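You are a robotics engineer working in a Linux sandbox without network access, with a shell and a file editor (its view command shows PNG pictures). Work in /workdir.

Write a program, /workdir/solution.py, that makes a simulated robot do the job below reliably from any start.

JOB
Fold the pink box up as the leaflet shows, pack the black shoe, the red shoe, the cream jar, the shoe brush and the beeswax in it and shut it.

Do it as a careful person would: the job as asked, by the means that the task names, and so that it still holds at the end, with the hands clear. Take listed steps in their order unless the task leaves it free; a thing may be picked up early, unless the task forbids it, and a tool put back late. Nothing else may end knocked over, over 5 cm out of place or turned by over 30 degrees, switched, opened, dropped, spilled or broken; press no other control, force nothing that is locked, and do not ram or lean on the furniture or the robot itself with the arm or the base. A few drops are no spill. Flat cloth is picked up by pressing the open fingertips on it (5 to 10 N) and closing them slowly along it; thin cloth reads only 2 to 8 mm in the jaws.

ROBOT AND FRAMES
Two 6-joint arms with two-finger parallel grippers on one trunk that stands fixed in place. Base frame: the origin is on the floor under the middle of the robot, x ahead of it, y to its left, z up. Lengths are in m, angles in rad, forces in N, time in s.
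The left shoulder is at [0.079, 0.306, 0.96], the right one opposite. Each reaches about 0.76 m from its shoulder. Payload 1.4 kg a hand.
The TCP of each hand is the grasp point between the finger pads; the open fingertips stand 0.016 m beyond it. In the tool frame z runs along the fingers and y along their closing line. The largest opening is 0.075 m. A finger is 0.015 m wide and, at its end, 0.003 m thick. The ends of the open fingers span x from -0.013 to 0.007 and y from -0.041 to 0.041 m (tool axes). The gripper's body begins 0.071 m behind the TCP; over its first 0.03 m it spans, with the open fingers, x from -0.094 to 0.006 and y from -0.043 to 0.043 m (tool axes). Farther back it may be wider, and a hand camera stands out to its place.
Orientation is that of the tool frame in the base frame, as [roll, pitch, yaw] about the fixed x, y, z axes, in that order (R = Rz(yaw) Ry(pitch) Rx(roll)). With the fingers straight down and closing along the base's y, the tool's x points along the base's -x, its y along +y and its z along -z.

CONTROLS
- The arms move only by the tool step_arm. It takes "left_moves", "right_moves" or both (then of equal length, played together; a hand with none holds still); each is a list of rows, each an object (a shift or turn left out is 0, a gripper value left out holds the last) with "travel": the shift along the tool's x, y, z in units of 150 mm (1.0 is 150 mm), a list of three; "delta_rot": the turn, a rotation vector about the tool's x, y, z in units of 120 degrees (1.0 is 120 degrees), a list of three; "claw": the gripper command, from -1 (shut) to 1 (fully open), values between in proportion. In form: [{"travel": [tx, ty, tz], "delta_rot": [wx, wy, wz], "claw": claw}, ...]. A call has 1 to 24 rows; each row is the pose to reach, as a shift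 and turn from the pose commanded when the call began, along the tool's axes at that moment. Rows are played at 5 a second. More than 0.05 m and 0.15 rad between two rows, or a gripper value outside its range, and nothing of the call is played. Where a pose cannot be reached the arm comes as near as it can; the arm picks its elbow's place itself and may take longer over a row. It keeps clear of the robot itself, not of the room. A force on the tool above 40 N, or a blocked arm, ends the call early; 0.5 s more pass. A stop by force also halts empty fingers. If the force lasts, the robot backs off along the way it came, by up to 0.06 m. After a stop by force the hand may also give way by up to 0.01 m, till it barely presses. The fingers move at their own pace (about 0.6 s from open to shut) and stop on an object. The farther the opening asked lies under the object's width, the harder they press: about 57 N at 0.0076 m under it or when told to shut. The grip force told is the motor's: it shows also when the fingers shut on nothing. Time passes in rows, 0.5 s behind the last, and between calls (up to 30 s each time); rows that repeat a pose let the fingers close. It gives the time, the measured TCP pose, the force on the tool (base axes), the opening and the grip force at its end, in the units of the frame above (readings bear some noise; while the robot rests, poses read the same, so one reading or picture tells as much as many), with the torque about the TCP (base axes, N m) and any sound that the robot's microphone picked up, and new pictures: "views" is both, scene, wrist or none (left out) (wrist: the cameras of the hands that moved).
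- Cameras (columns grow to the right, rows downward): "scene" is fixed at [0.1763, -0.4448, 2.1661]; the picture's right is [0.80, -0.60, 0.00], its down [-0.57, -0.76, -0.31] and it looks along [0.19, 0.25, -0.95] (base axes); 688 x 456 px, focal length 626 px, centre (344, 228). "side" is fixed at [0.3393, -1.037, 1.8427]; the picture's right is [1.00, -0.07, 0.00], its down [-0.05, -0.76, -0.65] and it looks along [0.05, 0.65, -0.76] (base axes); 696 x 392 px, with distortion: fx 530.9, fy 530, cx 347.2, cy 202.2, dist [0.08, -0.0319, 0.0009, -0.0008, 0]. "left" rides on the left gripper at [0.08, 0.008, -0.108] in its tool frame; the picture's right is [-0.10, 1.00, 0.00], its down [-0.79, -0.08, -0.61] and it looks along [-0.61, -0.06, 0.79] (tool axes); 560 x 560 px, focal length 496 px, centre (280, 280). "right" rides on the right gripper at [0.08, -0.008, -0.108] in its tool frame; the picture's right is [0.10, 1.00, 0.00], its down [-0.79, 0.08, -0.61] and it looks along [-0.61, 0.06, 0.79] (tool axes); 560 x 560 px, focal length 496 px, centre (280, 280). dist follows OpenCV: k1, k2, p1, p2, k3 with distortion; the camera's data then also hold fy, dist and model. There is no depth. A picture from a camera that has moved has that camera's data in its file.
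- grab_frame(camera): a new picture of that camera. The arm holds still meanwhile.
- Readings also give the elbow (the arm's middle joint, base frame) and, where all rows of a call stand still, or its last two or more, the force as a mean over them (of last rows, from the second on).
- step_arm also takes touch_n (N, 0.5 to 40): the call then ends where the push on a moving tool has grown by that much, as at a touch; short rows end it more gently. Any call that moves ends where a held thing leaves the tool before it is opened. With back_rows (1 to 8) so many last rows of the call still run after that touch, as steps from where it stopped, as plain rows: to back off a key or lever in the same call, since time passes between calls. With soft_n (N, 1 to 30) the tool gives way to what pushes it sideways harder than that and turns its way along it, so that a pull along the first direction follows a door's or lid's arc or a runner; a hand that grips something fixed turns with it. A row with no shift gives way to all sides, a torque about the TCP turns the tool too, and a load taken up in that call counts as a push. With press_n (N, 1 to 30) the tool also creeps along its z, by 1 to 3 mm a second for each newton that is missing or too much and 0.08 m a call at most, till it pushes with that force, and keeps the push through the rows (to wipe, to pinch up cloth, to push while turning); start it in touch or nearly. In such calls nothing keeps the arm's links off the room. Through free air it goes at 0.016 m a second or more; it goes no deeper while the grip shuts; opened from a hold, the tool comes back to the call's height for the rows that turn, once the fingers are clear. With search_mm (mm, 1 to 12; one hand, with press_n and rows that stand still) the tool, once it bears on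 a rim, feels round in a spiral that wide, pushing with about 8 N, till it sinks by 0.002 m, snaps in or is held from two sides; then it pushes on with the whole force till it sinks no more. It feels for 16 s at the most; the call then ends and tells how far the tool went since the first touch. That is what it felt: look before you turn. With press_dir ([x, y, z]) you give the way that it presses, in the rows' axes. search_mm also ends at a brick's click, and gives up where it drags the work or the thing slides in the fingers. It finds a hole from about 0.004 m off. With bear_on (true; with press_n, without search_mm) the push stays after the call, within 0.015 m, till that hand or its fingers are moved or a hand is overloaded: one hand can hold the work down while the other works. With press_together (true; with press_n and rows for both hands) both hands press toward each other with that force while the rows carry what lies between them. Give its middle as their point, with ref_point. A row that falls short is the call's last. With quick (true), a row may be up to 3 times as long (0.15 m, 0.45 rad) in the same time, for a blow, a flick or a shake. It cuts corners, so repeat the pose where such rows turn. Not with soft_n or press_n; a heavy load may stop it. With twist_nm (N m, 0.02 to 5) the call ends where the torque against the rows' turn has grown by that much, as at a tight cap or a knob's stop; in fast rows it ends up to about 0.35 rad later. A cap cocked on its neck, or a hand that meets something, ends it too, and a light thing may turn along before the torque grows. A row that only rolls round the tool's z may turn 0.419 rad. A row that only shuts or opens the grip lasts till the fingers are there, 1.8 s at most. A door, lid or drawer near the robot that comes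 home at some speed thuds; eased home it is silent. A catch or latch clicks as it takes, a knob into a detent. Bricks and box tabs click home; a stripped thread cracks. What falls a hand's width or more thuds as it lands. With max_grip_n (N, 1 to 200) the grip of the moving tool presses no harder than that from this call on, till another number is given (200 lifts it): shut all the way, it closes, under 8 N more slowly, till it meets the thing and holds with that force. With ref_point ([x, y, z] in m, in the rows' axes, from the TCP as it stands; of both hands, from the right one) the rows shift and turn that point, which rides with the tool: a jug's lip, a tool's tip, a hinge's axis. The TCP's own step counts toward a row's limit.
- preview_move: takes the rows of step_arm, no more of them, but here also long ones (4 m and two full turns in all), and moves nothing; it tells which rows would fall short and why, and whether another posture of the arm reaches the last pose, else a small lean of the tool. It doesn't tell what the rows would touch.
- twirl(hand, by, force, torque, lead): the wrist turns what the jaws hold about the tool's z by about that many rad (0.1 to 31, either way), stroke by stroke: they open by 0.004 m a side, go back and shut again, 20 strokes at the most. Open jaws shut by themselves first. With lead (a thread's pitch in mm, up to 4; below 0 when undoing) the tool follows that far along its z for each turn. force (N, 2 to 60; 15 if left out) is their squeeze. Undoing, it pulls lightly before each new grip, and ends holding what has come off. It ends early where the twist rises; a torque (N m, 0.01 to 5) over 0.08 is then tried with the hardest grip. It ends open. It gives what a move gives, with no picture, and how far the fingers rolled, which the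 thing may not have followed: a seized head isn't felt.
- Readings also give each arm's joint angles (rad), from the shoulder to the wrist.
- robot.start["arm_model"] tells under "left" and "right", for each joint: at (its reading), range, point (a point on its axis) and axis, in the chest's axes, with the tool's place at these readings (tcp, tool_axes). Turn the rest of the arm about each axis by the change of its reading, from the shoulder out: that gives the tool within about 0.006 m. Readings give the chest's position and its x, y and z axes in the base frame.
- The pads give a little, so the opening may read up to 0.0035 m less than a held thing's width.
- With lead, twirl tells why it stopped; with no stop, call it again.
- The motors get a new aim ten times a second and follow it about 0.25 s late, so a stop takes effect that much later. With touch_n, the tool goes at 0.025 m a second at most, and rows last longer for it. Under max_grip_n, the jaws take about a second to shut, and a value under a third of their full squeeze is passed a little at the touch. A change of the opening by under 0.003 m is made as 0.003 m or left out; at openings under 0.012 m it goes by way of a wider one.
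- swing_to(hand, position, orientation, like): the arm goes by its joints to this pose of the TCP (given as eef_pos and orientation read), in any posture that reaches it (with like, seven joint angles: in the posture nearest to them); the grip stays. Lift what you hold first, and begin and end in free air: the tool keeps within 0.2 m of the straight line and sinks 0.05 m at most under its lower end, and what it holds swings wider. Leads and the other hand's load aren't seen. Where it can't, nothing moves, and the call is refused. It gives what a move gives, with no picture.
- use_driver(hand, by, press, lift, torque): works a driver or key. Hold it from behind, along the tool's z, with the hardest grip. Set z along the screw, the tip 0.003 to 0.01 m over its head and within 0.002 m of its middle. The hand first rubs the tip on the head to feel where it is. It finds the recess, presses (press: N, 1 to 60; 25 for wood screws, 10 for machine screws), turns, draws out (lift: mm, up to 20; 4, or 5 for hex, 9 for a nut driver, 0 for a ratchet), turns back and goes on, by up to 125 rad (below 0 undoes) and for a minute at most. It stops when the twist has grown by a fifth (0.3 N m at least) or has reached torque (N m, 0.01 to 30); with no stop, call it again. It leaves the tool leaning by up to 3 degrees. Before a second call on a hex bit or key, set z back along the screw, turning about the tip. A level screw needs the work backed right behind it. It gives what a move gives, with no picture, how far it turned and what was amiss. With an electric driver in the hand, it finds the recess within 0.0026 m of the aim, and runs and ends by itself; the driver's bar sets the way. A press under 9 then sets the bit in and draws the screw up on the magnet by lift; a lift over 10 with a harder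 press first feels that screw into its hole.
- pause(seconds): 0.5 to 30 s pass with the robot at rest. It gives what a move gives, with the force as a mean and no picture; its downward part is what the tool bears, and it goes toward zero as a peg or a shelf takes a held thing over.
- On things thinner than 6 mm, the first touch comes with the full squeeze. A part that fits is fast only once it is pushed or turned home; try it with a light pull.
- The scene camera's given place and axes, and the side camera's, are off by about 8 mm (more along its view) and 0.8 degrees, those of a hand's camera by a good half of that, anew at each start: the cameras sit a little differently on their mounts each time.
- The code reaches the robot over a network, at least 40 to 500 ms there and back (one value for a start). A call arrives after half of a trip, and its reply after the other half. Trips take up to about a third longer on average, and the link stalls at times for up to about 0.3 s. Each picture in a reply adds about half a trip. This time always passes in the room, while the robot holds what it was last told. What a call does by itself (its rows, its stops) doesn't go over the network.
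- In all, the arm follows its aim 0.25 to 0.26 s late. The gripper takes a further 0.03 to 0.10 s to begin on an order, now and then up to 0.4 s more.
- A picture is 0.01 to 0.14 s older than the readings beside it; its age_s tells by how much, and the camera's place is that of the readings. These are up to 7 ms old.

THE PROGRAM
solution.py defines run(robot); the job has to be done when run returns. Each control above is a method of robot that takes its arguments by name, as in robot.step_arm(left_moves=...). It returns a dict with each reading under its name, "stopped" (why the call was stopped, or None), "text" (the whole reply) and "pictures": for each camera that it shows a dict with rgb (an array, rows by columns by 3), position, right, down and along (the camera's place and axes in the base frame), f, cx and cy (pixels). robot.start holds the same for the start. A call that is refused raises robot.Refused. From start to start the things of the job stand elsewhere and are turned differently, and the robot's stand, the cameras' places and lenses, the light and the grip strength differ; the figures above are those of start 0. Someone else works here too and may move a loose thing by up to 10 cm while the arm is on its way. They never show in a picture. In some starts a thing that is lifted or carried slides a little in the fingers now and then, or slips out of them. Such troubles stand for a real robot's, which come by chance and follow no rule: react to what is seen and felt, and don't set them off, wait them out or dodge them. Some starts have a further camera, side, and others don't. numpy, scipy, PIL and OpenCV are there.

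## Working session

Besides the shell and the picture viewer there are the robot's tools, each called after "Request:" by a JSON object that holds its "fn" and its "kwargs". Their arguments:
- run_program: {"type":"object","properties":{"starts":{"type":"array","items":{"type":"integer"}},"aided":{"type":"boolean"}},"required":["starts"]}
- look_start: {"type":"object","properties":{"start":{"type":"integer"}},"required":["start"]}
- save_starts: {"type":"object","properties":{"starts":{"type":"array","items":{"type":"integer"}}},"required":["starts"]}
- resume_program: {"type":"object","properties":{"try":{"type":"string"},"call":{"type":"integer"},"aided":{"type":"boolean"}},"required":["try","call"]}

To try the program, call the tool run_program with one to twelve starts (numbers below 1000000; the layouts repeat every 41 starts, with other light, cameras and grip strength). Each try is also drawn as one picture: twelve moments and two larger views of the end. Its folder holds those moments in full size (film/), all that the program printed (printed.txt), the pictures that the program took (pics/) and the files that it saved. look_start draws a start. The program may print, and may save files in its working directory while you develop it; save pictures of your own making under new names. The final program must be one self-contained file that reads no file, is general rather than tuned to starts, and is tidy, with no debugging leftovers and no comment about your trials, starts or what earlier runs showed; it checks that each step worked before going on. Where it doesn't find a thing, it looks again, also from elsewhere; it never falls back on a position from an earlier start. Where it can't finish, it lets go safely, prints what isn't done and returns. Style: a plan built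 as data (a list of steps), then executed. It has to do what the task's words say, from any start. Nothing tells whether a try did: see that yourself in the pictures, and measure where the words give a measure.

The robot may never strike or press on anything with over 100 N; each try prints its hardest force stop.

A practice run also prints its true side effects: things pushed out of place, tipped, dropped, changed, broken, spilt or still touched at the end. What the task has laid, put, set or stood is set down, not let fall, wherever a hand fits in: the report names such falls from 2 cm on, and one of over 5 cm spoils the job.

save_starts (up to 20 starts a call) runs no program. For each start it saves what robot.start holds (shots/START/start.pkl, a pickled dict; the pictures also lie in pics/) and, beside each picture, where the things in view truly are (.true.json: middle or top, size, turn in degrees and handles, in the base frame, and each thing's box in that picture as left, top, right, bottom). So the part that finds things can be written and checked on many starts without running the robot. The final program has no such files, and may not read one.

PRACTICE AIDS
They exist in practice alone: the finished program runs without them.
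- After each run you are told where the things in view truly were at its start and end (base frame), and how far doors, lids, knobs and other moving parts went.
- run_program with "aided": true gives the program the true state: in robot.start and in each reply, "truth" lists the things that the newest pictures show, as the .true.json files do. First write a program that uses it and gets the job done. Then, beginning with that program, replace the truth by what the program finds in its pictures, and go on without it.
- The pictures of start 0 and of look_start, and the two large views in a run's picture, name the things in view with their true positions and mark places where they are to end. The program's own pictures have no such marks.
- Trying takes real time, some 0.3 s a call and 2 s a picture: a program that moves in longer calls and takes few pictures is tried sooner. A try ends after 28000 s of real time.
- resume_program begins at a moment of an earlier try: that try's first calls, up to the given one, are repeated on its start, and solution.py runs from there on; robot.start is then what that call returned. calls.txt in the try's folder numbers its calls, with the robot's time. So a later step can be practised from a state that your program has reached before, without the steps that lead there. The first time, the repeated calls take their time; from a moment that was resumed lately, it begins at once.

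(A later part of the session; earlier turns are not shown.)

Request:
{"fn": "run_program", "kwargs": {"starts": [11], "aided": true}}

```text
start 11: the program crashed; ended at 101 s after 63 calls; force stops 0; side effects: none; picture: runs/100_start11/film.png
truly, at the start (base frame, m): pink box middle [0.522, -0.094, 0.741], turned -23.0 degrees; black shoe middle [0.385, 0.218, 0.755], turned 162.0 degrees; pink box inside top [0.522, -0.093, 0.743], turned -23.0 degrees; red shoe middle [0.485, 0.268, 0.755], turned 19.0 degrees; cream jar middle [0.558, -0.346, 0.755], turned 175.0 degrees; shoe brush middle [0.573, -0.453, 0.753], turned -92.0 degrees; beeswax middle [0.363, -0.323, 0.751], turned 11.0 degrees; pink box left back ear middle [0.427, 0.044, 0.741], turned to 0.0 degrees (shut 90.0, open 0.0); pink box left side middle [0.391, -0.038, 0.741], turned to 0.0 degrees (shut 90.0, open 0.0); pink box left lid wing middle [0.471, 0.121, 0.741], turned to 0.0 degrees (shut 90.0, open 0.0); pink box left front ear middle [0.355, -0.122, 0.741], turned to 0.0 degrees (shut 90.0, open 0.0); orange last forepart middle [0.426, -0.545, 0.767], turned -90.0 degrees; pink box back wall middle [0.558, -0.012, 0.741], turned to -0.0 degrees (shut 90.0, open 0.0); red last forepart middle [0.427, -0.63, 0.767], turned -90.0 degrees; pink box lid middle [0.591, 0.066, 0.741], turned to -0.0 degrees (shut 90.0, open 0.0); pink box front wall middle [0.486, -0.177, 0.741], turned to -0.0 degrees (shut 90.0, open 0.0)
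truly, at the end (base frame, m): pink box middle [0.522, -0.094, 0.741], turned -23.0 degrees; black shoe middle [0.385, 0.218, 0.755], turned 162.0 degrees; pink box inside top [0.522, -0.093, 0.743], turned -23.0 degrees; red shoe middle [0.485, 0.268, 0.755], turned 19.0 degrees; cream jar middle [0.558, -0.346, 0.755], turned 175.0 degrees; shoe brush middle [0.573, -0.453, 0.753], turned -92.0 degrees; beeswax middle [0.363, -0.323, 0.751], turned 11.0 degrees; orange last forepart middle [0.426, -0.545, 0.767], turned -90.0 degrees; red last forepart middle [0.427, -0.63, 0.767], turned -90.0 degrees; green last forepart middle [0.426, -0.715, 0.767], turned -90.0 degrees; yellow last forepart middle [0.571, -0.63, 0.767], turned -90.0 degrees
truly, parts that move: pink box left back ear turns from 90 (shut) to 0 (open) degrees: 0 at the start, 0 to 0 on the way, 0 at the end; pink box left side turns from 90 (shut) to 0 (open) degrees: 0 at the start, 0 to 0 on the way, 0 at the end; pink box left lid wing turns from 90 (shut) to 0 (open) degrees: 0 at the start, 0 to 0 on the way, 0 at the end; pink box left front ear turns from 90 (shut) to 0 (open) degrees: 0 at the start, 0 to 0 on the way, 0 at the end; pink box back wall turns from 90 (shut) to 0 (open) degrees: -0 at the start, -0 to -0 on the way, -0 at the end; pink box lid turns from 90 (shut) to 0 (open) degrees: -0 at the start, -0 to -0 on the way, -0 at the end; pink box front wall turns from 90 (shut) to 0 (open) degrees: -0 at the start, -0 to -0 on the way, -0 at the end; pink box lid flap turns from 90 (shut) to 0 (open) degrees: 0 at the start, 0 to 0 on the way, 0 at the end
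a [  2.3  60.4 -52.8  84.1   1.3 -39.7] [-2.3 60.   0.  37.1 84.1 91.3 39.7] [(0.0, None)]
b [  3.   61.  -53.1  83.8   1.3 -39.7] [-3.  60.7  0.  36.6 83.9 91.2 39.7] [(0.53, array([5., 2., 0.]))]
a [-10.4  60.2 -52.3  84.    1.6 -39.8] [10.4 59.9  0.  37.4 84.1 91.5 39.7] [(0.67, array([-26.,  -1.,   2.]))]
b [-10.1  60.2 -52.3  83.2   1.5 -39.8] [10.1 59.9  0.  37.4 83.3 91.4 39.8] [(0.76, array([4., 2., 0.]))]
a [-10.3  54.6 -43.9  79.5   1.3 -39.5] [10.3 54.2  0.  45.9 79.5 91.2 39.6] [(0.75, array([-6.,  1.,  0.]))]
b [-10.1  54.6 -44.   79.3   1.4 -39.6] [10.1 54.3  0.  45.8 79.3 91.3 39.7] [(0.77, array([2., 2., 0.]))]
a [-10.3  49.7 -33.5  74.    1.4 -39.8] [10.3 49.3  0.  56.3 74.  91.4 39.9] [(0.77, array([1., 2., 0.]))]
b [-10.1  49.7 -33.8  73.9   1.4 -39.8] [10.1 49.4  0.  55.8 74.  91.3 39.8] [(0.77, array([1., 2., 0.]))]
a [-10.5  60.1 -52.   83.7   1.7  -0.1] [10.5 59.9  0.  37.4 84.1 91.7  0. ] [(0.0, None)]
b [-10.2  60.4 -53.   83.5   1.6   0. ] [10.2 60.1  0.  36.5 83.7 91.6  0. ] [(0.67, array([6., 1., 0.]))]
Traceback (most recent call last):
  File "solution.py", line 2553, in run
    travel(arm, Pose(tool, OPEN)); probe('a')
    ~~~~~~^^^^^^^^^^^^^^^^^^^^^^^
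  File "solution.py", line 1025, in travel
    arm.swing(Pose(over, pose.gap))
    ~~~~~~~~~^^^^^^^^^^^^^^^^^^^^^^
  File "solution.py", line 437, in swing
    expect(margin > 0, f"the {self.hand} arm cannot reach its place")
    ~~~~~~^^^^^^^^^^^^^^^^^^^^^^^^^^^^^^^^^^^^^^^^^^^^^^^^^^^^^^^^^^^
  File "solution.py", line 35, in expect
    raise Stuck(trouble)
<run_path>.Stuck: the left arm cannot reach its place
```

```bash
cd /workdir && export W=140; echo D; ./sb.sh 99 0 "Setback: the black shoe is not b" 4 1;  ./sb.sh 99 7 "Setback: the black shoe is not b" 4 1; ./sb.sh 99 4 "Setback: the cream jar is not b" 4 1; echo F;  ./sb.sh 99 4 "Setback: the box is not where" 3 1; ./sb.sh 99 4 "Setback: the red shoe did" 6 1; ./sb.sh 99 7 "Setback: the right side is not" 4 1; ./sb.sh 99 7 "Setback: there is no place to" 2 0; echo H; ./sb.sh 99 7 "Setback: the hand did not" 5 0;
```

```text
D
== aside black shoe 9 left [432. 235. 165.] [456. 323. 0.]
 look black shoe 0.68 [2. 3. 2.] 79
 126 astride miss [ 2.3 -0.2 -0.4] P [ 0.1 0.2 -0.1] g75 SR44
 127 gripped miss [ 0.9 -0. -2.7] P [0. 0.3 1.2] g0 SR44
Setback: the black shoe is not between the jaws
 survey [ 400.9 -129.6 110.3] SR46 | 399 -133 z741 yaw110 t0 missing [] bla[-1 1] red[4 4] cre[6 3] sho[6 4] bee[5 2]
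== aside black shoe 14 right [363. 210. 7.] [ 281. -454. 90.]
 look black shoe 0.63 [-3. -1. -1.] 52
 199 astride miss [-1.1 -0.6 0.3] P [ 0.6 0.6 -0.6] g75 BR-15
 200 gripped miss [ 0.9 -1.7 -1.9] P [-0.9 -0.2 0.5] g1 BR-15
Setback: the black shoe is not between the jaws
 survey [ 390.4 -152.7 110.7] FL-14 BL-14 BR-15 | 388 -154 z741 yaw111 t0 BL-14 missing [] bla[2 2] red[4 2] cre[4 2] sho[5 2] bee[5 2]
== aside cream jar 14 right [ 513. -238. 8.] [ 369. -479. 0.]
 look cream jar 0.83 [ 2. 0. -2.] 68
 45 astride miss [ 0.1 -0.5 0.8] P [ 0.4 -0.1 -0.5] g75 
 46 gripped miss [-0.4 -0.3 -2. ] P [0.1 0. 0.6] g0 
Setback: the cream jar is not between the jaws
 survey [ 320.9 -145.2 -170.7] | 318 -143 z741 yaw-171 t0 missing [] bla[ 1 -2] red[1 1] cre[2 1] sho[ 3 -1] bee[3 0]
F
 check ['right', 'left'] True [2.9 0. ]
 546 hold miss [ 2.9 -0.6 -0.2] P [-0.2 -0. 0. ] g9 BW32
 check ['left', 'right'] False [0. 0.]
Setback: the box is not where it was
 survey [424.8 -17.1 14.7] BL93 BW29 LID2 WL86 WR82 | 423 -19 z741 yaw14 t0 missing [] sho[ 4 -1] bee[4 1] bla[4 1] red[4 0] cre[4 1]
 588 gripped miss [-0.3 -0.6 -1.7] P [-1.1 1.4 3.7] g40 
 look red shoe 0.25 [-5. 12. 21.6] 30
 597 down miss [ 1.3 -1.5 7. ] P [ 0.3 0.3 -2.2] g40 BW29
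 look red shoe 0.34 [ 0. 0. -2.1] 31
 602 down miss [ 0.5 -0.1 0.4] P [ 0.1 -0.2 -0.4] g40 
 look red shoe 0.61 [ 0. 0. -2.] 52
Setback: the red shoe did not come down to its place
 survey [425.5 -19. 14.5] BL93 BW25 LID3 WL86 WR82 FLAP71 | 424 -19 z741 yaw14 t0 FLAP68 missing [] sho[ 4 -1] bee[4 1] bla[4 1] cre[4 1] re
== DO right side score 14 at [ 386.8 -138.5 112.1] Clamp r{sense-1, along0, pitch0}
 check ['right'] True [3.6 0.1]
 154 astride tip [16.5 14.3] P [-0. -0. -0.1] g40 SR44
 155 clamped tip [ 1. 18.9] P [ 0.7 0.1 -0.5] g7 SR57
Setback: the right side is not between the jaws
 survey [ 393.2 -157.3 111.6] SR46 FL-14 BL-14 | 391 -158 z741 yaw111 t0 BL-14 missing [] bla[2 2] red[4 2] cre[4 1] sho[4 2] bee[4 2]
== station [430. 75. 30.] 2.25
== leg [ 390.4 -152.7 110.7] [430. 75. 30.] 18 of 18 right
Setback: there is no place to put the black shoe aside
H
 survey [ 321.7 89.7 -171.7] SL93 BL93 BW54 LID30 WL91 WR82 FLAP69 | 316 116 z741 yaw-172 t0 missing [] cre[ 4 -26] bee[ 4 -25] bla[ 5 -27] 
== station [380. -60. 150.] 0.40
== leg [ 321.7 89.7 -171.7] [380. -60. 150.] 10 of 10 left
 check ['left'] True [0.8 0. ]
 735 hold miss [ 2. -1.6 1.5] P [ 0.4 0.3 -0.7] g0 BW50 WL84
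Setback: the hand did not get hold of the box
```

```bash
cd /workdir && python3 - <<'E'
import re,glob,numpy as np
for f in sorted(glob.glob('runs/099_*/log.txt')):
    last=None; out=[]; calls=[]
    for l in open(f):
        m=re.match(r'    see (\d+) scene ([\d.]+)',l)
        if m: calls.append(float(m[2]))
        m=re.match(r'  survey \[\s*(\S+)\s+(\S+)\s+(\S+)\s*\].*\| (\S+) (\S+) z',l)
        if m and calls:
            e=np.array([float(m[1])-float(m[4]),float(m[2])-float(m[5])]); 
            if last is None or len(out)<4: last=e
            out.append('%d%s%s'%(min(99,100*max(calls)),'' if np.hypot(*(e-last))<5 else '(!%d)'%np.hypot(*(e-last)),'+'*(len(calls)>1 and len(out)>4))); calls=[]
        elif not l.startswith('    see'): calls=[]
    print(f[9:17],' '.join(out[4:]))
E
sed -n '/^class World/,$p' src/d_see.py
```

```text
start0/l 88 88 88 89 88 90(!6) 90(!5) 90 88(!5)+ 95(!5) 96 95 91 91 94 89(!5) 86 85(!5) 74+ 80 84 88 76+ 81 77+ 88 87 87 87 91 92 88 92 84 81+ 81+ 62(!36)+ 71+ 60+ 70+ 68+ 77+
start11/ 97 94 96 95 96 96 91+ 89(!5) 89 82 82 78+ 80 80+ 90 88 88 87 87 87 90 92 88 75+ 78+ 81 83 82 81 81 67+ 66+ 69+ 79(!5)+ 76(!5)+ 79(!6)+ 78(!5)+ 83(!6) 81(!7) 83(!7) 82(!7) 75(!11)+ 72(!10)+ 77(!11)+ 78(!11)+
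start13/ 92 94 95 95 86 87 90 65(!6)+ 65+ 66+ 70+ 71+ 78+ 77+ 99 84 77+ 77+ 86 88 87 84 87 90 89 82 80+ 79+ 81 81 82(!5) 86(!5) 83(!5) 72(!8)+ 71(!8)+ 75(!7)+ 75(!7)+ 79(!7)+ 77(!6)+ 79(!6)+ 77(!6)+
start18/ 98 98+ 94+ 96 97 91 87 89 91 91 90 89 89 89 90 80 85 79+ 76+ 76+ 75+ 76+ 77+ 78+ 73+ 77+ 78+ 90 90
start2/l 96 95 96 94 93(!5) 85 73+ 79+ 83 92 91 90 90(!6) 75+
start22/ 97 96 97 92 92 66+ 73+ 74+ 73+ 75+ 82 85(!5) 86 87 86 83+ 89 92 84 86 86 88 88 87 90 93 86 92(!6) 93(!6) 92(!8) 88(!9) 88(!9) 84(!9) 69(!15)+ 70(!12)+ 74(!12)+ 70(!12)+ 73(!12)+ 75(!12)+ 73(!12)+ 73(!12)+ 74(!12)+
start4/l 99 99 95+ 94 99+ 99 99 98 96 79+ 91 90(!5) 91 91(!5) 86(!5) 87 78+ 86 79+ 84 88 84 83 86 88 88 88 86 89 94 94 84 75+ 78+ 80+ 80 76(!5)+ 81 84 84 63(!58)+ 61(!58)+ 62(!58)+ 60(!58)+
start7/l 98 97 93 96 90 95+ 83 90 90 91 90 77+ 74+ 79+ 80 70+ 81 76(!5)+ 81 85 86 89 80 83 83 84 91 80+ 83 88 87 75(!29)+ 70(!29)+ 71(!28)+ 79(!28)+ 70(!28)+ 81(!28)+ 72(!28)+ 75(!27)+ 73(!29)+
class World:
    """A Kalman filter over the box's place and creases, the arms' joint offsets and the cameras' mounts."""

    BOX = np.arange(3)
    ANGLE = {name: 3 + i for i, name in enumerate(HINGES)}
    OFFSETS = {"left": np.arange(17, 23), "right": np.arange(23, 29)}
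    MOUNT = {"left": np.arange(29, 35), "right": np.arange(35, 41), "scene": np.arange(41, 47)}
    STAND = {"left": np.arange(47, 52), "right": np.arange(52, 57)}
    JITTER = np.arange(57, 63)
    JITTER_SPREAD = [0.7, 0.7, 0.7, 0.12, 0.12, 0.12]

    def __init__(self):
        joints, mount = [1.0, 1.0, 1.0, 3.0, 3.0, 3.0], [4.5, 4.5, 5.0, 0.35, 0.35, 0.35]
        spread = ([50, 50, 20] + [0.05] * len(HINGES) + joints * 2 + mount * 2 + [8, 8, 14, 0.8, 0.8, 0.8]
                  + [8, 5, 4, 0.5, 0.7] * 2 + self.JITTER_SPREAD)
        self.state, self.covariance = np.zeros(len(spread)), np.diag(np.square(spread))
        self.state[0] = 400.0

    def offsets(self, hand):
        return np.radians(self.state[self.OFFSETS[hand]])

    def stand(self, hand, state=None):
        """The small pose by which an arm as a whole stands off its nominal place."""
        return FOOT[hand] @ nudge(np.r_[(self.state if state is None else state)[self.STAND[hand]], 0]) @ inverse(FOOT[hand])

    def box(self, state=None):
        return box_at(*(self.state if state is None else state)[self.BOX])

    def angle(self, name):
        return self.state[self.ANGLE[name]]

    def angles(self, state=None):
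        return {name: (self.state if state is None else state)[i] for name, i in self.ANGLE.items()}

    def panels(self, state=None):
        return unfold(self.box(state), self.angles(state))

    def camera(self, view, state=None):
        state = self.state if state is None else state
        pose = view.mount @ nudge(state[self.MOUNT[view.camera]]) @ nudge(state[self.JITTER])
        if view.camera in HANDS:
            joints = view.joints + np.radians(state[self.OFFSETS[view.camera]])
            pose = self.stand(view.camera, state) @ forward(view.camera, joints) @ pose
        return pose

    def doubt_box(self, shift_by, turn_by):
        self.covariance[self.BOX, self.BOX] += np.square([shift_by, shift_by, turn_by])

    def set_angle(self, name, angle, spread):
        self._reset(self.ANGLE[name], angle, spread)

    def set_box(self, box, shift_by, turn_by):
        self.state[self.BOX] = place_of(box)
        self.doubt_box(shift_by, turn_by)

    def _reset(self, index, value, spread):
        self.state[index] = value
        self.covariance[index, :] = self.covariance[:, index] = 0
        self.covariance[index, index] = np.square(spread)

    def _fit(self, state, active, measure, reaches):
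        """Iterate edge search and a robust Gauss-Newton step; gives the state, its covariance and the last misses."""
        prior, state = np.linalg.inv(self.covariance), state.copy()
        for reach in reaches:
            offset, expected = measure(state, reach)
            misses, slopes = offset(state), np.zeros((0, len(state)))
            if len(misses) < 12:
                return self.state, self.covariance, misses, expected
            slopes = np.zeros((len(misses), len(state)))
            for i in active:
                moved = state.copy()
                moved[i] += 0.01
                slopes[:, i] = (offset(moved) - misses) / 0.01
            scale, step = max(0.7, reach / 5), np.zeros(len(state))
            for _ in range(6):
                weights = 1 / (1 + ((misses + slopes @ step) / scale) ** 2) / (2 * scale) ** 2
                information = prior + slopes.T @ (slopes * weights[:, None])
                step = -np.linalg.solve(information, slopes.T @ (weights * misses) + prior @ (state - self.state))
            state += step
            misses = misses + slopes @ step
        return state, np.linalg.inv(information), misses, expected

    def _accept(self, state, covariance):
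        self.state, self.covariance = state, covariance
        self._reset(self.JITTER, 0.0, self.JITTER_SPREAD)

    def see_fingers(self, view):
        """Calibrate a hand camera's mount from the outline of its own fingers."""
        points = np.concatenate([FINGER[i] + np.linspace(*shares)[:, None] * (FINGER[i + 1] - FINGER[i])
                                 for i, shares in enumerate(FINGER_SAMPLES)]) + (0, view.gap / 2, 0)
        along = np.concatenate([np.tile(unit(FINGER[i + 1] - FINGER[i]), (shares[2], 1))
                                for i, shares in enumerate(FINGER_SAMPLES)])
        points, along = np.r_[points, points * (1, -1, 1)], np.r_[along, -along * (1, -1, 1)]
        index = self.MOUNT[view.camera]

        def pixels(state, at):
            return view.pixels(apply(inverse(view.mount @ nudge(state[index])), at))

        def measure(state, reach):
            start = pixels(state, points)
            normals = unit(pixels(state, points + along) - start) @ [[0, -1], [1, 0]]
            offsets, found = find_edges(-view.bright, view.bright >= 0, start, normals, reach, 25)
            edges = start + normals * offsets[:, None]
            return (lambda trial: ((pixels(trial, points) - edges) * normals).sum(1)[found]), len(points)

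        state, covariance, misses, expected = self._fit(self.state, index, measure, (35, 25, 12, 8, 5, 3, 3))
        good = (abs(misses) < 0.8).sum() > 0.7 * expected
        if good:
            self._accept(state, covariance)
        return good

    def _outline(self, view, state, free):
        """The rim points that stand against the background: per panel, and all their pixels and outward normals."""
        to_camera = inverse(self.camera(view, state))
        poses = {name: to_camera @ pose for name, pose in self.panels(state).items()}
        covered = np.zeros(view.pink.shape, np.uint8)
        for name, pose in poses.items():
            cv2.fillConvexPoly(covered, view.hull(apply(pose, SLABS[name])), 1)
        rims, spots, normals = {}, [], []
        for name, pose in poses.items():
            points, along = RIMS[name]
            eye = inverse(pose)[:3, 3]
            across = unit(np.cross(along, points - eye))
            across *= np.sign((across * np.cross(along, (0, 0, 1))).sum(1))[:, None]
            points = points + np.sign(across[:, 2:]) * (0, 0, CARD / 2)
            seen = apply(pose, points)
            spot = view.pixels(seen)
            normal = unit(view.pixels(apply(pose, points + along)) - spot) @ [[0, -1], [1, 0]]
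            normal *= np.sign(((view.pixels(apply(pose, points + across)) - spot) * normal).sum(1))[:, None]
            keep = seen[:, 2] > 30
            for distance in (2, (2 + free) / 2, free):
                keep &= sample(covered, spot + normal * distance, 1, 0) == 0
            rims[name] = points[keep]
            spots.append(spot[keep])
            normals.append(normal[keep])
        return rims, np.concatenate(spots), np.concatenate(normals)

    def see_box(self, view, start=None, wider=()):
        """Fit the box's outline; gives the share of the outline in view that matches, and takes a good fit over."""
        reaches = wider + ((14, 8, 5, 3, 3) if view.camera in HANDS else (5, 4, 3, 2, 2))

        def measure(state, reach):
            rims, spots, normals = self._outline(view, state, reach + 3)
            offsets, found = find_edges(view.pink, view.clear, spots, normals, reach, 0.3)
            edges = spots + normals * offsets[:, None]

            def offset(trial):
                to_camera, poses = inverse(self.camera(view, trial)), self.panels(trial)
                seen = np.concatenate([apply(to_camera @ poses[name], points) for name, points in rims.items()])
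                return ((view.pixels(seen) - edges) * normals).sum(1)[found]

            clear = view.clear.astype(np.uint8)
            return offset, (sample(clear, spots + 4 * normals, 0, 0) * sample(clear, spots - 4 * normals, 0, 0)).sum()

        active = np.r_[self.BOX, self.loose_creases(0.1), self.OFFSETS.get(view.camera, []), self.STAND.get(view.camera, []),
                       self.MOUNT[view.camera], self.JITTER].astype(int)
        state, covariance, misses, expected = self._fit(self.state if start is None else start, active, measure, reaches)
        share = (abs(misses) < 1.3).sum() / max(expected, 30)
        if share > 0.6:
            self._accept(state, covariance)
        return share

    def loose_creases(self, spread=8.0):
        return [i for i in self.ANGLE.values() if self.covariance[i, i] > spread ** 2]

    def search_angles(self, view):
        """Give the creases that are much in doubt the angles with which the box covers the picture's pink best."""
        loose, to_camera, state = self.loose_creases(), inverse(self.camera(view)), self.state.copy()

        def suits(angles):
            state[loose] = angles
            covered = np.zeros(view.pink.shape, np.uint8)
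            for name, pose in self.panels(state).items():
                cv2.fillConvexPoly(covered, view.hull(apply(to_camera @ pose, SLABS[name])), 1)
            return view.card_votes[covered > 0].sum() - 4 * (np.square(angles - self.state[loose]) / self.covariance[loose, loose]).sum()

        if loose:
            self._reset(loose, max(grid(*[np.arange(0, 96, 3 * len(loose))] * len(loose)), key=suits), 5)

    def search_box(self, view, shift_by, turn_by, start=None, grain=8.0):
        """The state with the box at the place, within the given ranges, where its outline suits the picture best."""
        state = (self.state if start is None else start).copy()
        poses, box = self.panels(state), self.box(state)
        camera = self.camera(view, state)
        wide = View.__new__(View)
        wide.focal, wide.centre, wide.pink = 300.0, np.array([450.0, 450.0]), np.zeros((900, 900))
        wide.camera, wide.mount, wide.joints = view.camera, view.mount, getattr(view, "joints", None)
        rims, spots, normals = self._outline(wide, state, 8)
        points = np.concatenate([apply(poses[name], rim) for name, rim in rims.items()])
        outward = np.c_[normals, np.zeros(len(normals))] @ camera[:3, :3].T
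        points, outward = points[::3], outward[::3]
        probes = apply(inverse(box), np.concatenate([points + outward * grain * k for k in (-0.7, -2, 0.7, 2)]))
        signs = np.repeat([1, 1, -1, -1], len(points))
        steps = np.arange(-(shift_by // grain), shift_by // grain + 1) * grain
        shifts = np.array([(x, y, 0) for x in steps for y in steps])
        to_camera, best = inverse(camera), (-np.inf, None)
        for turn in np.arange(-(turn_by // (grain / 2)), turn_by // (grain / 2) + 1) * grain / 2:
            seen = apply(to_camera @ box @ rz(turn), probes) + (shifts @ to_camera[:3, :3].T)[:, None]
            scores = sample(view.card_votes, view.pixels(seen), order=0) @ signs
            if scores.max() > best[0]:
                best = scores.max(), (*shifts[scores.argmax(), :2], turn)
        state[self.BOX] += best[1]
        return state
```

```bash
cd /workdir && ls runs/099_start7/ck* | sed 's/.*ck_//' | tr '\n' ' '; grep -n "CHECKPOINT\|== DO\|== leg" runs/099_start7/log.txt | sed -n 8,16p | cut -c1-120; grep -B3 "== DO right wing" runs/099_start7/log.txt | cut -c1-80
cat > z2.py <<'E'
_show = show
def show(tag, f):
    _show(tag, f); arm = f.arm
    def st(t): _print(t, 'gap %.1f F %.1f' % (arm.gap(), arm.reading('grasp_force')), arm.push(), hinges()[-40:])
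    if tag == 'clamped':
        st('clamped'); arm.cell.call('pause', seconds=1.5); st('paused')
        g = arm.goal
        arm.move(*[g] * 4); st('again')
        arm.move(*[Pose(g.tool, 14.0)] * 3); st('open')
        arm.move(*[g] * 4); st('shut')
        raise SystemExit
E
./mk.sh z2.py runs/099_start7/ck_0414.pkl
```

```text
0038.pkl 0101.pkl 0136.pkl 0148.pkl 0164.pkl 0176.pkl 0193.pkl 0209.pkl 0210.pkl 0257.pkl 0274.pkl 0291.pkl 0346.pkl 0372.pkl 0419.pkl 0437.pkl 0465.pkl 0487.pkl 0511.pkl 0529.pkl 0566.pkl 0588.pkl 0611.pkl 0730.pkl 0744.pkl 0757.pkl 0771.pkl 0787.pkl 0801.pkl 0815.pkl 0830.pkl 80:== DO left side score 14 at [ 383.8 -131.1  111.4] Clamp r{sense1, along0, pitch0}
89:CHECKPOINT 0148 call 148 t251 cpu21
90:== DO right side score 14 at [ 386.8 -138.5  112.1] Clamp r{sense-1, along0, pitch0}
99:CHECKPOINT 0164 call 164 t278 cpu22
100:== DO right side score 14 at [ 393.2 -157.3  111.6] Clamp r{sense-1, along0, pitch0}
110:CHECKPOINT 0176 call 176 t312 cpu23
111:== DO right front ear score 22 at [ 391.1 -154.7  110.8] Grip l{pitch120, sense1, ahead0} Hold r{}
122:CHECKPOINT 0193 call 193 t353 cpu24
124:== leg [ 390.3 -153.   110.7] [390. -15.  15.] 21 of 21 left
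    see 419 scene 0.85
  survey [433.   -2.6  90.2] SL91 SR92 FL86 FR86 BL94 BR89 FW90 WT82 IW98 BW33 L
CHECKPOINT 0419 call 419 t832 cpu49
== DO right wing score 13 at [433.   -2.6  90.2] Grip l{pitch40, sense1, ahead50base64: runs/099_start7/ck_0414.pkl: No such file or directory
Traceback (most recent call last):
  File "<string>", line 1, in <module>
    import pickle;print('call',pickle.load(open('runs/099_start7/ck_0414.pkl','rb'))['calls'])
                                           ~~~~^^^^^^^^^^^^^^^^^^^^^^^^^^^^^^^^^^^^
FileNotFoundError: [Errno 2] No such file or directory: 'runs/099_start7/ck_0414.pkl'
```

```bash
cd /workdir && ./mk.sh z2.py runs/099_start7/ck_0148.pkl; sed -n 147,149p runs/099_start7/calls.txt
```

```text
call 148
147 251.0 s step_arm
148 251.2 s grab_frame
149 254.1 s swing_to
```

Request:
{"fn": "resume_program", "kwargs": {"try": "099_start7", "call": 148, "aided": true}}

```text
start 7: the program ran to its end; ended at 270 s after 13 calls; force stops 0; side effects: sample box right side is still touched; picture: runs/101_start7/film.png
truly, at the start (base frame, m): pink box middle [0.485, -0.169, 0.741], turned 12.0 degrees; black shoe middle [0.36, 0.208, 0.755], turned -85.0 degrees; pink box inside top [0.485, -0.168, 0.743], turned 12.0 degrees; red shoe middle [0.583, 0.215, 0.755], turned 178.0 degrees; cream jar middle [0.438, -0.402, 0.755], turned 103.0 degrees; shoe brush middle [0.62, -0.454, 0.753], turned -61.0 degrees; beeswax middle [0.522, -0.384, 0.751], turned 82.0 degrees; pink box left lid wing middle [0.319, -0.024, 0.741], turned to 0.0 degrees (shut 90.0, open 0.0); pink box left back ear middle [0.328, -0.112, 0.741], turned to 0.0 degrees (shut 90.0, open 0.0); pink box lid middle [0.449, 0.001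, 0.741], turned to 0.0 degrees (shut 90.0, open 0.0); pink box lid flap middle [0.432, 0.08, 0.741], turned to 0.0 degrees (shut 90.0, open 0.0); pink box back wall middle [0.466, -0.081, 0.741], turned to -0.0 degrees (shut 90.0, open 0.0); pink box left side middle [0.346, -0.199, 0.741], turned to 0.0 degrees (shut 90.0, open 0.0); orange last forepart middle [0.376, -0.595, 0.767], turned -90.0 degrees; red last forepart middle [0.377, -0.68, 0.767], turned -90.0 degrees; pink box right lid wing middle [0.577, 0.031, 0.741], turned to 0.0 degrees (shut 90.0, open 0.0)
truly, at the end (base frame, m): pink box middle [0.397, -0.165, 0.741], turned 111.0 degrees; black shoe middle [0.36, 0.208, 0.755], turned -85.0 degrees; pink box inside top [0.395, -0.165, 0.743], turned 111.0 degrees; red shoe middle [0.583, 0.215, 0.755], turned 178.0 degrees; cream jar middle [0.438, -0.402, 0.755], turned 103.0 degrees; shoe brush middle [0.62, -0.454, 0.753], turned -61.0 degrees; beeswax middle [0.522, -0.384, 0.751], turned 82.0 degrees; pink box right side middle [0.35, -0.044, 0.761], turned to 67.7 degrees (shut 90.0, open 0.0); pink box right back ear middle [0.267, -0.077, 0.76], turned to 0.1 degrees (shut 90.0, open 0.0); pink box right front ear middle [0.435, -0.011, 0.76], turned to 0.0 degrees (shut 90.0, open 0.0); pink box front wall middle [0.48, -0.132, 0.742], turned to 0.2 degrees (shut 90.0, open 0.0); pink box back wall middle [0.313, -0.197, 0.742], turned to 0.0 degrees (shut 90.0, open 0.0); pink box right lid wing middle [0.184, -0.106, 0.742], turned to 0.1 degrees (shut 90.0, open 0.0); pink box wall top middle [0.503, -0.123, 0.742], turned to -0.1 degrees (shut 90.0, open 0.0); pink box inner wall middle [0.524, -0.115, 0.742], turned to 0.1 degrees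 (shut 90.0, open 0.0); pink box lid middle [0.234, -0.228, 0.742], turned to -0.1 degrees (shut 90.0, open 0.0)
truly, parts that move: pink box left lid wing turns from 90 (shut) to 0 (open) degrees: 0 at the start, 0 to 0.4 on the way, 0.4 at the end; pink box left back ear turns from 90 (shut) to 0 (open) degrees: 0 at the start, -32 to 0.1 on the way, -14.1 at the end; pink box lid turns from 90 (shut) to 0 (open) degrees: 0 at the start, -0.1 to 0.1 on the way, -0.1 at the end; pink box lid flap turns from 90 (shut) to 0 (open) degrees: 0 at the start, 0 to 0.2 on the way, 0.2 at the end; pink box back wall turns from 90 (shut) to 0 (open) degrees: -0 at the start, -0.2 to 0.6 on the way, 0 at the end; pink box left side turns from 90 (shut) to 0 (open) degrees: 0 at the start, 0 to 149 on the way, 87.1 at the end; pink box right lid wing turns from 90 (shut) to 0 (open) degrees: 0 at the start, 0 to 0.1 on the way, 0.1 at the end; pink box left front ear turns from 90 (shut) to 0 (open) degrees: 0 at the start, -31.4 to 0.1 on the way, -13.8 at the end
clamped gap 1.9 F 54.3 [-0.8  0.5 -2.1] SR74
paused gap 1.9 F 54.8 [-0.8  0.5 -2.1] SR74
again gap 1.9 F 54.8 [-0.8  0.5 -2.1] SR74
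open gap 14.1 F 0.0 [-1.   0.  -1.7] SR46
shut gap 2.2 F 58.1 [-1.4  1.4 -4.5] SR68
```

```bash
cd /workdir && cat > z2.py <<'E'
_show = show
def show(tag, f):
    _show(tag, f); arm = f.arm
    def st(t): _print(t, 'gap %.1f F %.1f' % (arm.gap(), arm.reading('grasp_force')), arm.push(), hinges()[-40:])
    if tag == 'clamped':
        st('clamped'); g = arm.goal
        for step in (2.0, 3.1, 4.0, 6.25, 2.0, 3.1, 6.25):
            arm.move(*[Pose(g.tool, 25.0)] * 3)
            arm.move(*[Pose(g.tool, x) for x in np.arange(0, 25, step)[::-1]], *[g] * 3); st(step)
            if arm.gap() > 3:
                arm.cell.call('pause', seconds=1.5); st('  paused')
                arm.move(*[g] * 4); st('  again')
        raise SystemExit
E
./mk.sh z2.py runs/099_start7/ck_0148.pkl
```

```text
call 148
```

Request:
{"fn": "resume_program", "kwargs": {"try": "099_start7", "call": 148, "aided": true}}

```text
start 7: the program ran to its end; ended at 319 s after 30 calls; force stops 0; side effects: sample box right side is still touched; picture: runs/102_start7/film.png
truly, at the start (base frame, m): pink box middle [0.485, -0.169, 0.741], turned 12.0 degrees; black shoe middle [0.36, 0.208, 0.755], turned -85.0 degrees; pink box inside top [0.485, -0.168, 0.743], turned 12.0 degrees; red shoe middle [0.583, 0.215, 0.755], turned 178.0 degrees; cream jar middle [0.438, -0.402, 0.755], turned 103.0 degrees; shoe brush middle [0.62, -0.454, 0.753], turned -61.0 degrees; beeswax middle [0.522, -0.384, 0.751], turned 82.0 degrees; pink box left lid wing middle [0.319, -0.024, 0.741], turned to 0.0 degrees (shut 90.0, open 0.0); pink box left back ear middle [0.328, -0.112, 0.741], turned to 0.0 degrees (shut 90.0, open 0.0); pink box lid middle [0.449, 0.001, 0.741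], turned to 0.0 degrees (shut 90.0, open 0.0); pink box lid flap middle [0.432, 0.08, 0.741], turned to 0.0 degrees (shut 90.0, open 0.0); pink box back wall middle [0.466, -0.081, 0.741], turned to -0.0 degrees (shut 90.0, open 0.0); pink box left side middle [0.346, -0.199, 0.741], turned to 0.0 degrees (shut 90.0, open 0.0); orange last forepart middle [0.376, -0.595, 0.767], turned -90.0 degrees; red last forepart middle [0.377, -0.68, 0.767], turned -90.0 degrees; pink box right lid wing middle [0.577, 0.031, 0.741], turned to 0.0 degrees (shut 90.0, open 0.0)
truly, at the end (base frame, m): pink box middle [0.388, -0.149, 0.742], turned 112.0 degrees; black shoe middle [0.36, 0.208, 0.755], turned -85.0 degrees; pink box inside top [0.387, -0.15, 0.744], turned 112.0 degrees; red shoe middle [0.583, 0.215, 0.755], turned 178.0 degrees; cream jar middle [0.438, -0.402, 0.755], turned 103.0 degrees; shoe brush middle [0.62, -0.454, 0.753], turned -61.0 degrees; beeswax middle [0.522, -0.384, 0.751], turned 82.0 degrees; pink box right side middle [0.34, -0.032, 0.763], turned to 73.9 degrees (shut 90.0, open 0.0); pink box right front ear middle [0.424, 0.003, 0.762], turned to 0.0 degrees (shut 90.0, open 0.0); pink box right back ear middle [0.258, -0.066, 0.762], turned to 0.1 degrees (shut 90.0, open 0.0); pink box front wall middle [0.471, -0.115, 0.742], turned to 0.1 degrees (shut 90.0, open 0.0); pink box back wall middle [0.305, -0.184, 0.742], turned to -0.0 degrees (shut 90.0, open 0.0); pink box wall top middle [0.493, -0.106, 0.742], turned to -0.1 degrees (shut 90.0, open 0.0); pink box right lid wing middle [0.174, -0.094, 0.743], turned to 0.1 degrees (shut 90.0, open 0.0); pink box inner wall middle [0.515, -0.098, 0.742], turned to 0.1 degrees (shut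 90.0, open 0.0); pink box lid middle [0.227, -0.216, 0.742], turned to -0.0 degrees (shut 90.0, open 0.0)
truly, parts that move: pink box left lid wing turns from 90 (shut) to 0 (open) degrees: 0 at the start, 0 to 0.4 on the way, 0.4 at the end; pink box left back ear turns from 90 (shut) to 0 (open) degrees: 0 at the start, -14.1 to 0 on the way, -14.1 at the end; pink box lid turns from 90 (shut) to 0 (open) degrees: 0 at the start, -0.1 to 0 on the way, -0 at the end; pink box lid flap turns from 90 (shut) to 0 (open) degrees: 0 at the start, 0 to 0.2 on the way, 0.2 at the end; pink box back wall turns from 90 (shut) to 0 (open) degrees: -0 at the start, -0 to 0.6 on the way, -0 at the end; pink box left side turns from 90 (shut) to 0 (open) degrees: 0 at the start, 0 to 0 on the way, 0 at the end; pink box right lid wing turns from 90 (shut) to 0 (open) degrees: 0 at the start, 0 to 0.1 on the way, 0.1 at the end; pink box right side turns from 90 (shut) to 0 (open) degrees: 43.8 at the start, 43.1 to 74 on the way, 73.9 at the end
clamped gap 1.9 F 57.5 [-0.4 -0.2 -3.9] SR74
2.0 gap 2.2 F 56.0 [-1.1  1.2 -4. ] SR70
3.1 gap 1.9 F 58.2 [-0.7  0.7 -2.1] SR73
4.0 gap 2.9 F 57.8 [-0.9  0.9 -4.1] SR62
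6.25 gap 8.0 F 13.2 [-0.2 -0.5 -0.7] SR43
  paused gap 8.0 F 13.1 [-0.2 -0.5 -0.7] SR43
  again gap 8.0 F 13.3 [-0.2 -0.5 -0.7] SR43
2.0 gap 1.9 F 58.1 [-1.   0.8 -3.1] SR72
3.1 gap 2.6 F 23.6 [-0.8  0.4 -1.7] SR73
6.25 gap 2.2 F 57.8 [-0.4  0.4 -1.2] SR74
```

```bash
cd /workdir && cat > z2.py <<'E'
def run(robot):
    def go(gaps, **k):
        r = robot.step_arm(right_moves=[{'claw': 2 * g / 75 - 1} for g in gaps], **k); return r['right_finger_gap'] * 1000, r['right_grasp_force']
    def go2(gaps):
        r = robot.step_arm(right_moves=[{'claw': 2 * g / 75 - 1, 'travel': [0, 0, 0.01 * (i % 2) * (i < len(gaps) - 4)]} for i, g in enumerate(gaps)]); return r['right_finger_gap'] * 1000, r['right_grasp_force']
    for name, f, start, seq in (('still 6', go, 25, [18.75, 12.5, 6.25, 0, 0, 0, 0]), ('moving 6', go2, 25, [18.75, 12.5, 6.25, 0, 0, 0, 0]), ('moving 8', go2, 40, [32, 24, 16, 8, 0, 0, 0, 0]),
                          ('moving 12', go2, 40, [32, 24, 16, 12.5, 0, 0, 0, 0]), ('open', go2, 0, [5, 10, 15, 20, 20, 20, 20]), ('small', go2, 0, [2, 4, 6, 8, 10, 12, 14, 16, 18, 20, 20, 20, 20])):
        out = []
        for i in range(14):
            go([start] * 3); out.append('%.0f/%.0f' % f(seq))
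        _print(name, *out)
E
./mk.sh z2.py
```

```text
(no output)
```

Request:
{"fn": "run_program", "kwargs": {"starts": [7], "aided": true}}

```text
start 7: the program ran to its end; ended at 344 s after 168 calls; force stops 0; side effects: none; picture: runs/103_start7/film.png
truly, at the start (base frame, m): pink box middle [0.485, -0.169, 0.741], turned 12.0 degrees; black shoe middle [0.36, 0.208, 0.755], turned -85.0 degrees; pink box inside top [0.485, -0.168, 0.743], turned 12.0 degrees; red shoe middle [0.583, 0.215, 0.755], turned 178.0 degrees; cream jar middle [0.438, -0.402, 0.755], turned 103.0 degrees; shoe brush middle [0.62, -0.454, 0.753], turned -61.0 degrees; beeswax middle [0.522, -0.384, 0.751], turned 82.0 degrees; pink box left lid wing middle [0.319, -0.024, 0.741], turned to 0.0 degrees (shut 90.0, open 0.0); pink box left back ear middle [0.328, -0.112, 0.741], turned to 0.0 degrees (shut 90.0, open 0.0); pink box lid middle [0.449, 0.001, 0.741], turned to 0.0 degrees (shut 90.0, open 0.0); pink box lid flap middle [0.432, 0.08, 0.741], turned to 0.0 degrees (shut 90.0, open 0.0); pink box back wall middle [0.466, -0.081, 0.741], turned to -0.0 degrees (shut 90.0, open 0.0); pink box left side middle [0.346, -0.199, 0.741], turned to 0.0 degrees (shut 90.0, open 0.0); orange last forepart middle [0.376, -0.595, 0.767], turned -90.0 degrees; red last forepart middle [0.377, -0.68, 0.767], turned -90.0 degrees; pink box right lid wing middle [0.577, 0.031, 0.741], turned to 0.0 degrees (shut 90.0, open 0.0)
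truly, at the end (base frame, m): pink box middle [0.485, -0.169, 0.741], turned 12.0 degrees; black shoe middle [0.36, 0.208, 0.755], turned -85.0 degrees; pink box inside top [0.485, -0.168, 0.743], turned 12.0 degrees; red shoe middle [0.583, 0.215, 0.755], turned 178.0 degrees; cream jar middle [0.438, -0.402, 0.755], turned 103.0 degrees; shoe brush middle [0.62, -0.454, 0.753], turned -61.0 degrees; beeswax middle [0.522, -0.384, 0.751], turned 82.0 degrees; pink box left lid wing middle [0.319, -0.024, 0.741], turned to 0.0 degrees (shut 90.0, open 0.0); pink box left back ear middle [0.328, -0.112, 0.741], turned to 0.0 degrees (shut 90.0, open 0.0); pink box lid middle [0.449, 0.001, 0.741], turned to 0.0 degrees (shut 90.0, open 0.0); pink box lid flap middle [0.432, 0.08, 0.741], turned to 0.0 degrees (shut 90.0, open 0.0); pink box back wall middle [0.466, -0.081, 0.741], turned to -0.0 degrees (shut 90.0, open 0.0); pink box left side middle [0.346, -0.199, 0.741], turned to 0.0 degrees (shut 90.0, open 0.0); orange last forepart middle [0.376, -0.595, 0.767], turned -90.0 degrees; red last forepart middle [0.377, -0.68, 0.767], turned -90.0 degrees; pink box right lid wing middle [0.577, 0.031, 0.741], turned to 0.0 degrees (shut 90.0, open 0.0)
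truly, parts that move: pink box left lid wing turns from 90 (shut) to 0 (open) degrees: 0 at the start, 0 to 0 on the way, 0 at the end; pink box left back ear turns from 90 (shut) to 0 (open) degrees: 0 at the start, 0 to 0 on the way, 0 at the end; pink box lid turns from 90 (shut) to 0 (open) degrees: 0 at the start, 0 to 0 on the way, 0 at the end; pink box lid flap turns from 90 (shut) to 0 (open) degrees: 0 at the start, 0 to 0 on the way, 0 at the end; pink box back wall turns from 90 (shut) to 0 (open) degrees: -0 at the start, -0 to -0 on the way, -0 at the end; pink box left side turns from 90 (shut) to 0 (open) degrees: 0 at the start, 0 to 0 on the way, 0 at the end; pink box right lid wing turns from 90 (shut) to 0 (open) degrees: 0 at the start, 0 to 0 on the way, 0 at the end
still 6 0/44 0/44 0/44 0/45 0/44 0/42 0/44 0/45 0/45 0/41 0/44 0/45 0/41 0/44
moving 6 0/41 0/44 0/45 0/45 0/45 0/44 0/44 0/42 0/44 0/45 0/44 0/45 0/40 0/44
moving 8 0/44 0/45 0/41 0/44 0/44 0/44 0/44 0/44 0/44 0/44 0/44 0/44 0/45 0/44
moving 12 0/44 0/43 0/44 0/44 0/45 0/45 0/44 0/44 0/44 0/45 0/44 0/45 0/44 0/45
open 20/0 20/0 20/0 20/0 20/0 20/0 20/0 20/0 20/0 20/0 20/0 20/0 20/0 20/0
small 20/0 20/0 20/0 20/0 20/0 20/0 20/0 20/0 20/0 19/0 20/0 20/0 20/0 20/0
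```

```bash
cd /workdir
python3 - <<'E'
import sys; sys.path.insert(0,'/workdir')
from ed import *
sub('src/c_arm.py','''    def start_from(self, tool, command):''','''    def squeeze(self):
        """Shut the jaws anew till they lie flat on the card: they stop short on a flap that gives way. Tells if they hold it."""
        for _ in range(3):
            if self.gap() > 3.3:
                self.move(*[Pose(self.goal.tool, 13.0, self.goal.force, self.goal.at)] * 2, *[self.goal] * 4)
        return 1 < self.gap() < 6

    def start_from(self, tool, command):''')
between('src/c_arm.py','    def look(self, camera):','        return View(camera','''    def look(self, camera):
        """A picture, taken when the arm that carries the camera has come to rest."""
        arm = self.arms.get(camera)
        for _ in range(4):
            before = arm and arm.read_pose()
            picture = self.call("grab_frame", camera=camera)["pictures"][camera]
            if not arm or abs(arm.read_pose() - before).max() < 0.4 and length(turn_of(inverse(before) @ arm.read_pose())) < 0.15:
                break
            self.call("pause", seconds=0.5)
''')
sub('src/g_fold.py','''expect(1 < arm.gap() < 7, f"the {name} is not between the jaws")
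        arm.move(*[clamp''','''expect(arm.squeeze(), f"the {name} is not between the jaws")
        arm.move(*[clamp''')
sub('src/g_fold.py','''        expect(1 < arm.gap() < 7, f"the {name} is not between the jaws")
        arm.move(*grip.through(grip.taken, grip.peak, 12), turn=7)
        cell.call("pause", seconds=5)
        show("over", grip)
        expect(arm.gap() > 1, f"the {name} slipped from the jaws")
''','''        expect(arm.squeeze(), f"the {name} is not between the jaws")
        cell.world.set_angle(name, 45, 30)
        arm.move(*grip.through(grip.taken, grip.peak, 12), turn=7)
        expect(arm.squeeze(), f"the {name} slipped from the jaws")
        cell.call("pause", seconds=5)
        show("over", grip)
''')
sub('src/g_fold.py','{name: 145, "back wall"','{name: 150, "back wall"')
sub('src/g_fold.py','arm.move(stroke.at(-20, 25, stroke.LEAN, stroke.GAP))','arm.move(stroke.at(10, 30, stroke.LEAN, stroke.GAP))')
E
grep -n "def between" -A8 ed.py; tail -14 src/c_arm.py; grep -n "def length" -A3 src/a_geom.py; grep -n "def apart" -A6 src/a_geom.py; grep -n "class Way" -A62 src/f_plan.py | head -130
```

```text
6:def between(path, a, b, new):
7-    p='/workdir/src/'+path; s=open(p).read(); i=s.index(a); j=s.index(b,i+1) if b else len(s)
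8-    open(p,'w').write(s[:i]+new+s[j:])
                row = re.search(r"stopped in row (\d+)", reply["text"])
                expect(row and "left the tool" in reply["stopped"] and not holding, f"a move was stopped ({reply['stopped']})")
                return self.move({arm: way[first + int(row[1]) - 1:] for arm, way in {**kept, **rows}.items()}, step, turn, **options)
            short = re.search(r"out of reach\D*(\d+).*short by ([\d.]+) m and ([\d.]+) rad", reply["text"])
            for arm in rows if short else ():
                arm.fell_short(int(short[1]), 1000 * float(short[2]) + 200 * float(short[3]))
            expect(not short or max(arm.astray for arm in rows) < 14, "an arm cannot follow its way")
            first += int(short[1]) if short else 24

    def look(self, camera):
        picture = self.call("grab_frame", camera=camera)["pictures"][camera]
        return View(camera, picture, self.arms.get(camera))


56:def length(vectors):
57-    return np.linalg.norm(vectors, axis=-1)
58-
59-
130:def apart(this, that, period=360):
131-    """How far two things on the table are from each other, in mm and in degrees."""
132-    step = place_of(this) - place_of(that)
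133-    return np.array([length(step[:2]), abs(wrap(step[2], period))])
134-
135-
136-def grid(*axes):
8:class Way:
9-    """A way to use one hand on the box. It is laid out in the box's frame, and then given to an arm."""
10-
11-    cost = 0.0
12-
13-    def given(self, arm, box):
14-        way = copy.copy(self)
15-        way.arm, way.frame = arm, box @ self.frame
16-        return way
17-
18-    def follow(self, before, after):
19-        """Go along with the box when it turns out to be a little elsewhere."""
20-        self.frame = after @ inverse(before) @ self.frame
21-
22-    def miss(self):
23-        """How far the fingertip is from where it was sent, in the base frame."""
24-        return self.arm.goal.point(self.arm.tool()) - self.arm.goal.point()
25-
26-
27-class Finger(Way):
28-    """One finger, steered in the cross-section of a crease: x outward and z up from the hinge line."""
29-
30-    def __init__(self, frame, sense, pitch, along=0.0):
31-        self.frame, self.sense, self.along, self.pitch = frame, sense, along, pitch
32-        self.cost = abs(pitch) / 8
33-
34-    def at(self, x, z, lean, gap, force=(0, 0), inner=False):
35-        """The outer finger's tip, or the inner one's, at a point; lean tips the hand outward."""
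36-        spot = np.array([-FINGER_END * np.sign(self.pitch), self.sense * (gap if inner else -gap) / 2, TIP])
37-        turn = ry(lean) @ rz(90 * self.sense) @ DOWN @ ry(self.pitch)
38-        return Pose(self.frame @ shift(x, self.along, z) @ turn @ shift(*-spot), gap,
39-                    self.frame[:3, :3] @ (force[0], 0, force[1]), spot)
40-
41-    def place(self):
42-        return self.arm.goal.point(inverse(self.frame) @ self.arm.tool())[::2]
43-
44-    def push(self):
45-        return (self.arm.push() @ self.frame[:3, :3])[::2]
46-
47-
48-class Hold(Way):
49-    """Both open fingertips pressing the blank to the table."""
50-
51-    def __init__(self, spot, roll, lean, force, gap=OPEN):
52-        self.frame, self.turn = shift(*spot, CARD), rz(roll) @ DOWN @ ry(lean)
53-        self.spot = np.array([-FINGER_END * np.sign(lean), 0, TIP])
54-        self.force, self.gap, self.cost = force, gap, abs(lean) / 15
55-
56-    def at(self, height, share=0.0):
57-        return Pose(self.frame @ shift(z=height) @ self.turn @ shift(*-self.spot), self.gap,
58-                    self.frame[:3, :3] @ self.force * share, self.spot)
59-
60-    def outline(self):
61-        return [self.at(65), self.at(32), self.at(0), self.at(0, 1)]
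62-
63-
64-def holds(spots, rolls, force):
65-    return [Hold(spot, roll + flip, lean, force)
66-            for spot in spots for roll in rolls for flip in (0, 180) for lean in (-30, -15, 0, 15, 30)]
67-
68-
69-class Pinch(Way):
70-    """The jaws hold an upright wall from above."""
--
123:class Ways:
124-    """Those of some ways for which the box itself leaves room. It is given as points, at once or for each pose."""
125-
126-    def __init__(self, ways, points):
127-        poses = stack([stack(way.outline()) for way in ways])
128-        stages = points if isinstance(points, list) else [points] * poses.gap.shape[1]
129-        room = np.min([hand_clearance(poses.tool[:, i], poses.gap[:, i], stage) + 3 for i, stage in enumerate(stages)], 0)
130-        room, self.body = np.minimum(room, hand_bottom(poses.tool, poses.gap).min(1)), np.r_[stages[0], stages[-2]]
131-        self.ways, self.poses = np.array(ways)[room > 0], poses[room > 0]
132-        self.room, self.tall = np.minimum(room[room > 0] * 2, ENOUGH), self.body[self.body[:, 2] > 70][::3]
133-
134-    def open_to(self, arm, box, obstacles, spare=-3):
135-        """The ways that an arm can go when the box is at a place, as (way, room, balls) and the best first."""
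136-        poses = self.poses.moved(box)
137-        index = np.flatnonzero(slack(solve(arm.hand, poses.tool)).min(1) > -3)
138-        if not len(index) or distance_to(BEAM, apply(box, self.body[::2])).min(initial=ENOUGH) < 6:
139-            return []
140-        room, filled = sweep(arm, poses[index], obstacles, apply(box, self.tall), spare)
141-        found = zip(self.ways[index], np.minimum(room.min(1), self.room[index]), filled)
142-        return sorted([option for option in found if option[1] > 0], key=lambda option: option[0].cost - option[1])
143-
144-
145-def pair_up(arm, box, work, help, least):
146-    """An arm's best working way, with the best way for the other one to help if that is wanted: (score, ways)."""
147-    cell, best, helpers = arm.cell, (least, []), None
148-    other = cell.arms[OTHER[arm.hand]]
149-    for way, room, filled in work.open_to(arm, box, cell.fixtures):
150-        if room - way.cost <= best[0]:
151-            break
152-        if help is None:
153-            return room - way.cost, [way.given(arm, box)]
154-        helpers = help.open_to(other, box, cell.fixtures) if helpers is None else helpers
155-        hopes = np.array([min(room, its_room) - way.cost - helper.cost for helper, its_room, _ in helpers])
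156-        for first in range(0, len(helpers), 12):
157-            group = [i for i in np.argsort(-hopes, kind="stable")[first:first + 12] if hopes[i] > best[0]]
158-            if not group:
159-                break
160-            theirs = np.array([helpers[i][2] for i in group])
161-            spare = np.minimum(between(filled, theirs[:, -1:]).min(1), between(filled[:1], theirs[:, :-1]).min(1))
162-            scores = np.minimum(hopes[group], spare - way.cost - [helpers[i][0].cost for i in group])
163-            if scores.max() > best[0]:
164-                best = scores.max(), [way.given(arm, box), helpers[group[scores.argmax()]][0].given(other, box)]
165-    return best
166-
167-
168-def arrange(cell, phases, box, least):
169-    """The best score above the least, and the ways, for one hand to work through phases given as (work, help)."""
170-    best = least, []
171-    for arm in cell.arms.values():
172-        score, ways = ENOUGH, []
173-        for work, help in phases:
174-            its_score, its_ways = pair_up(arm, box, work, help, best[0])
175-            score, ways = min(score, its_score), ways + its_ways
176-            if not its_ways:
177-                break
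178-        else:
179-            best = score, ways
180-    return bestTraceback (most recent call last):
  File "<stdin>", line 3, in <module>
  File "/workdir/ed.py", line 2, in sub
    p='/workdir/src/'+path if not path.startswith('/') else path; s=open(p).read()
                                                                    ~~~~^^^
FileNotFoundError: [Errno 2] No such file or directory: '/workdir/src/src/c_arm.py'
```

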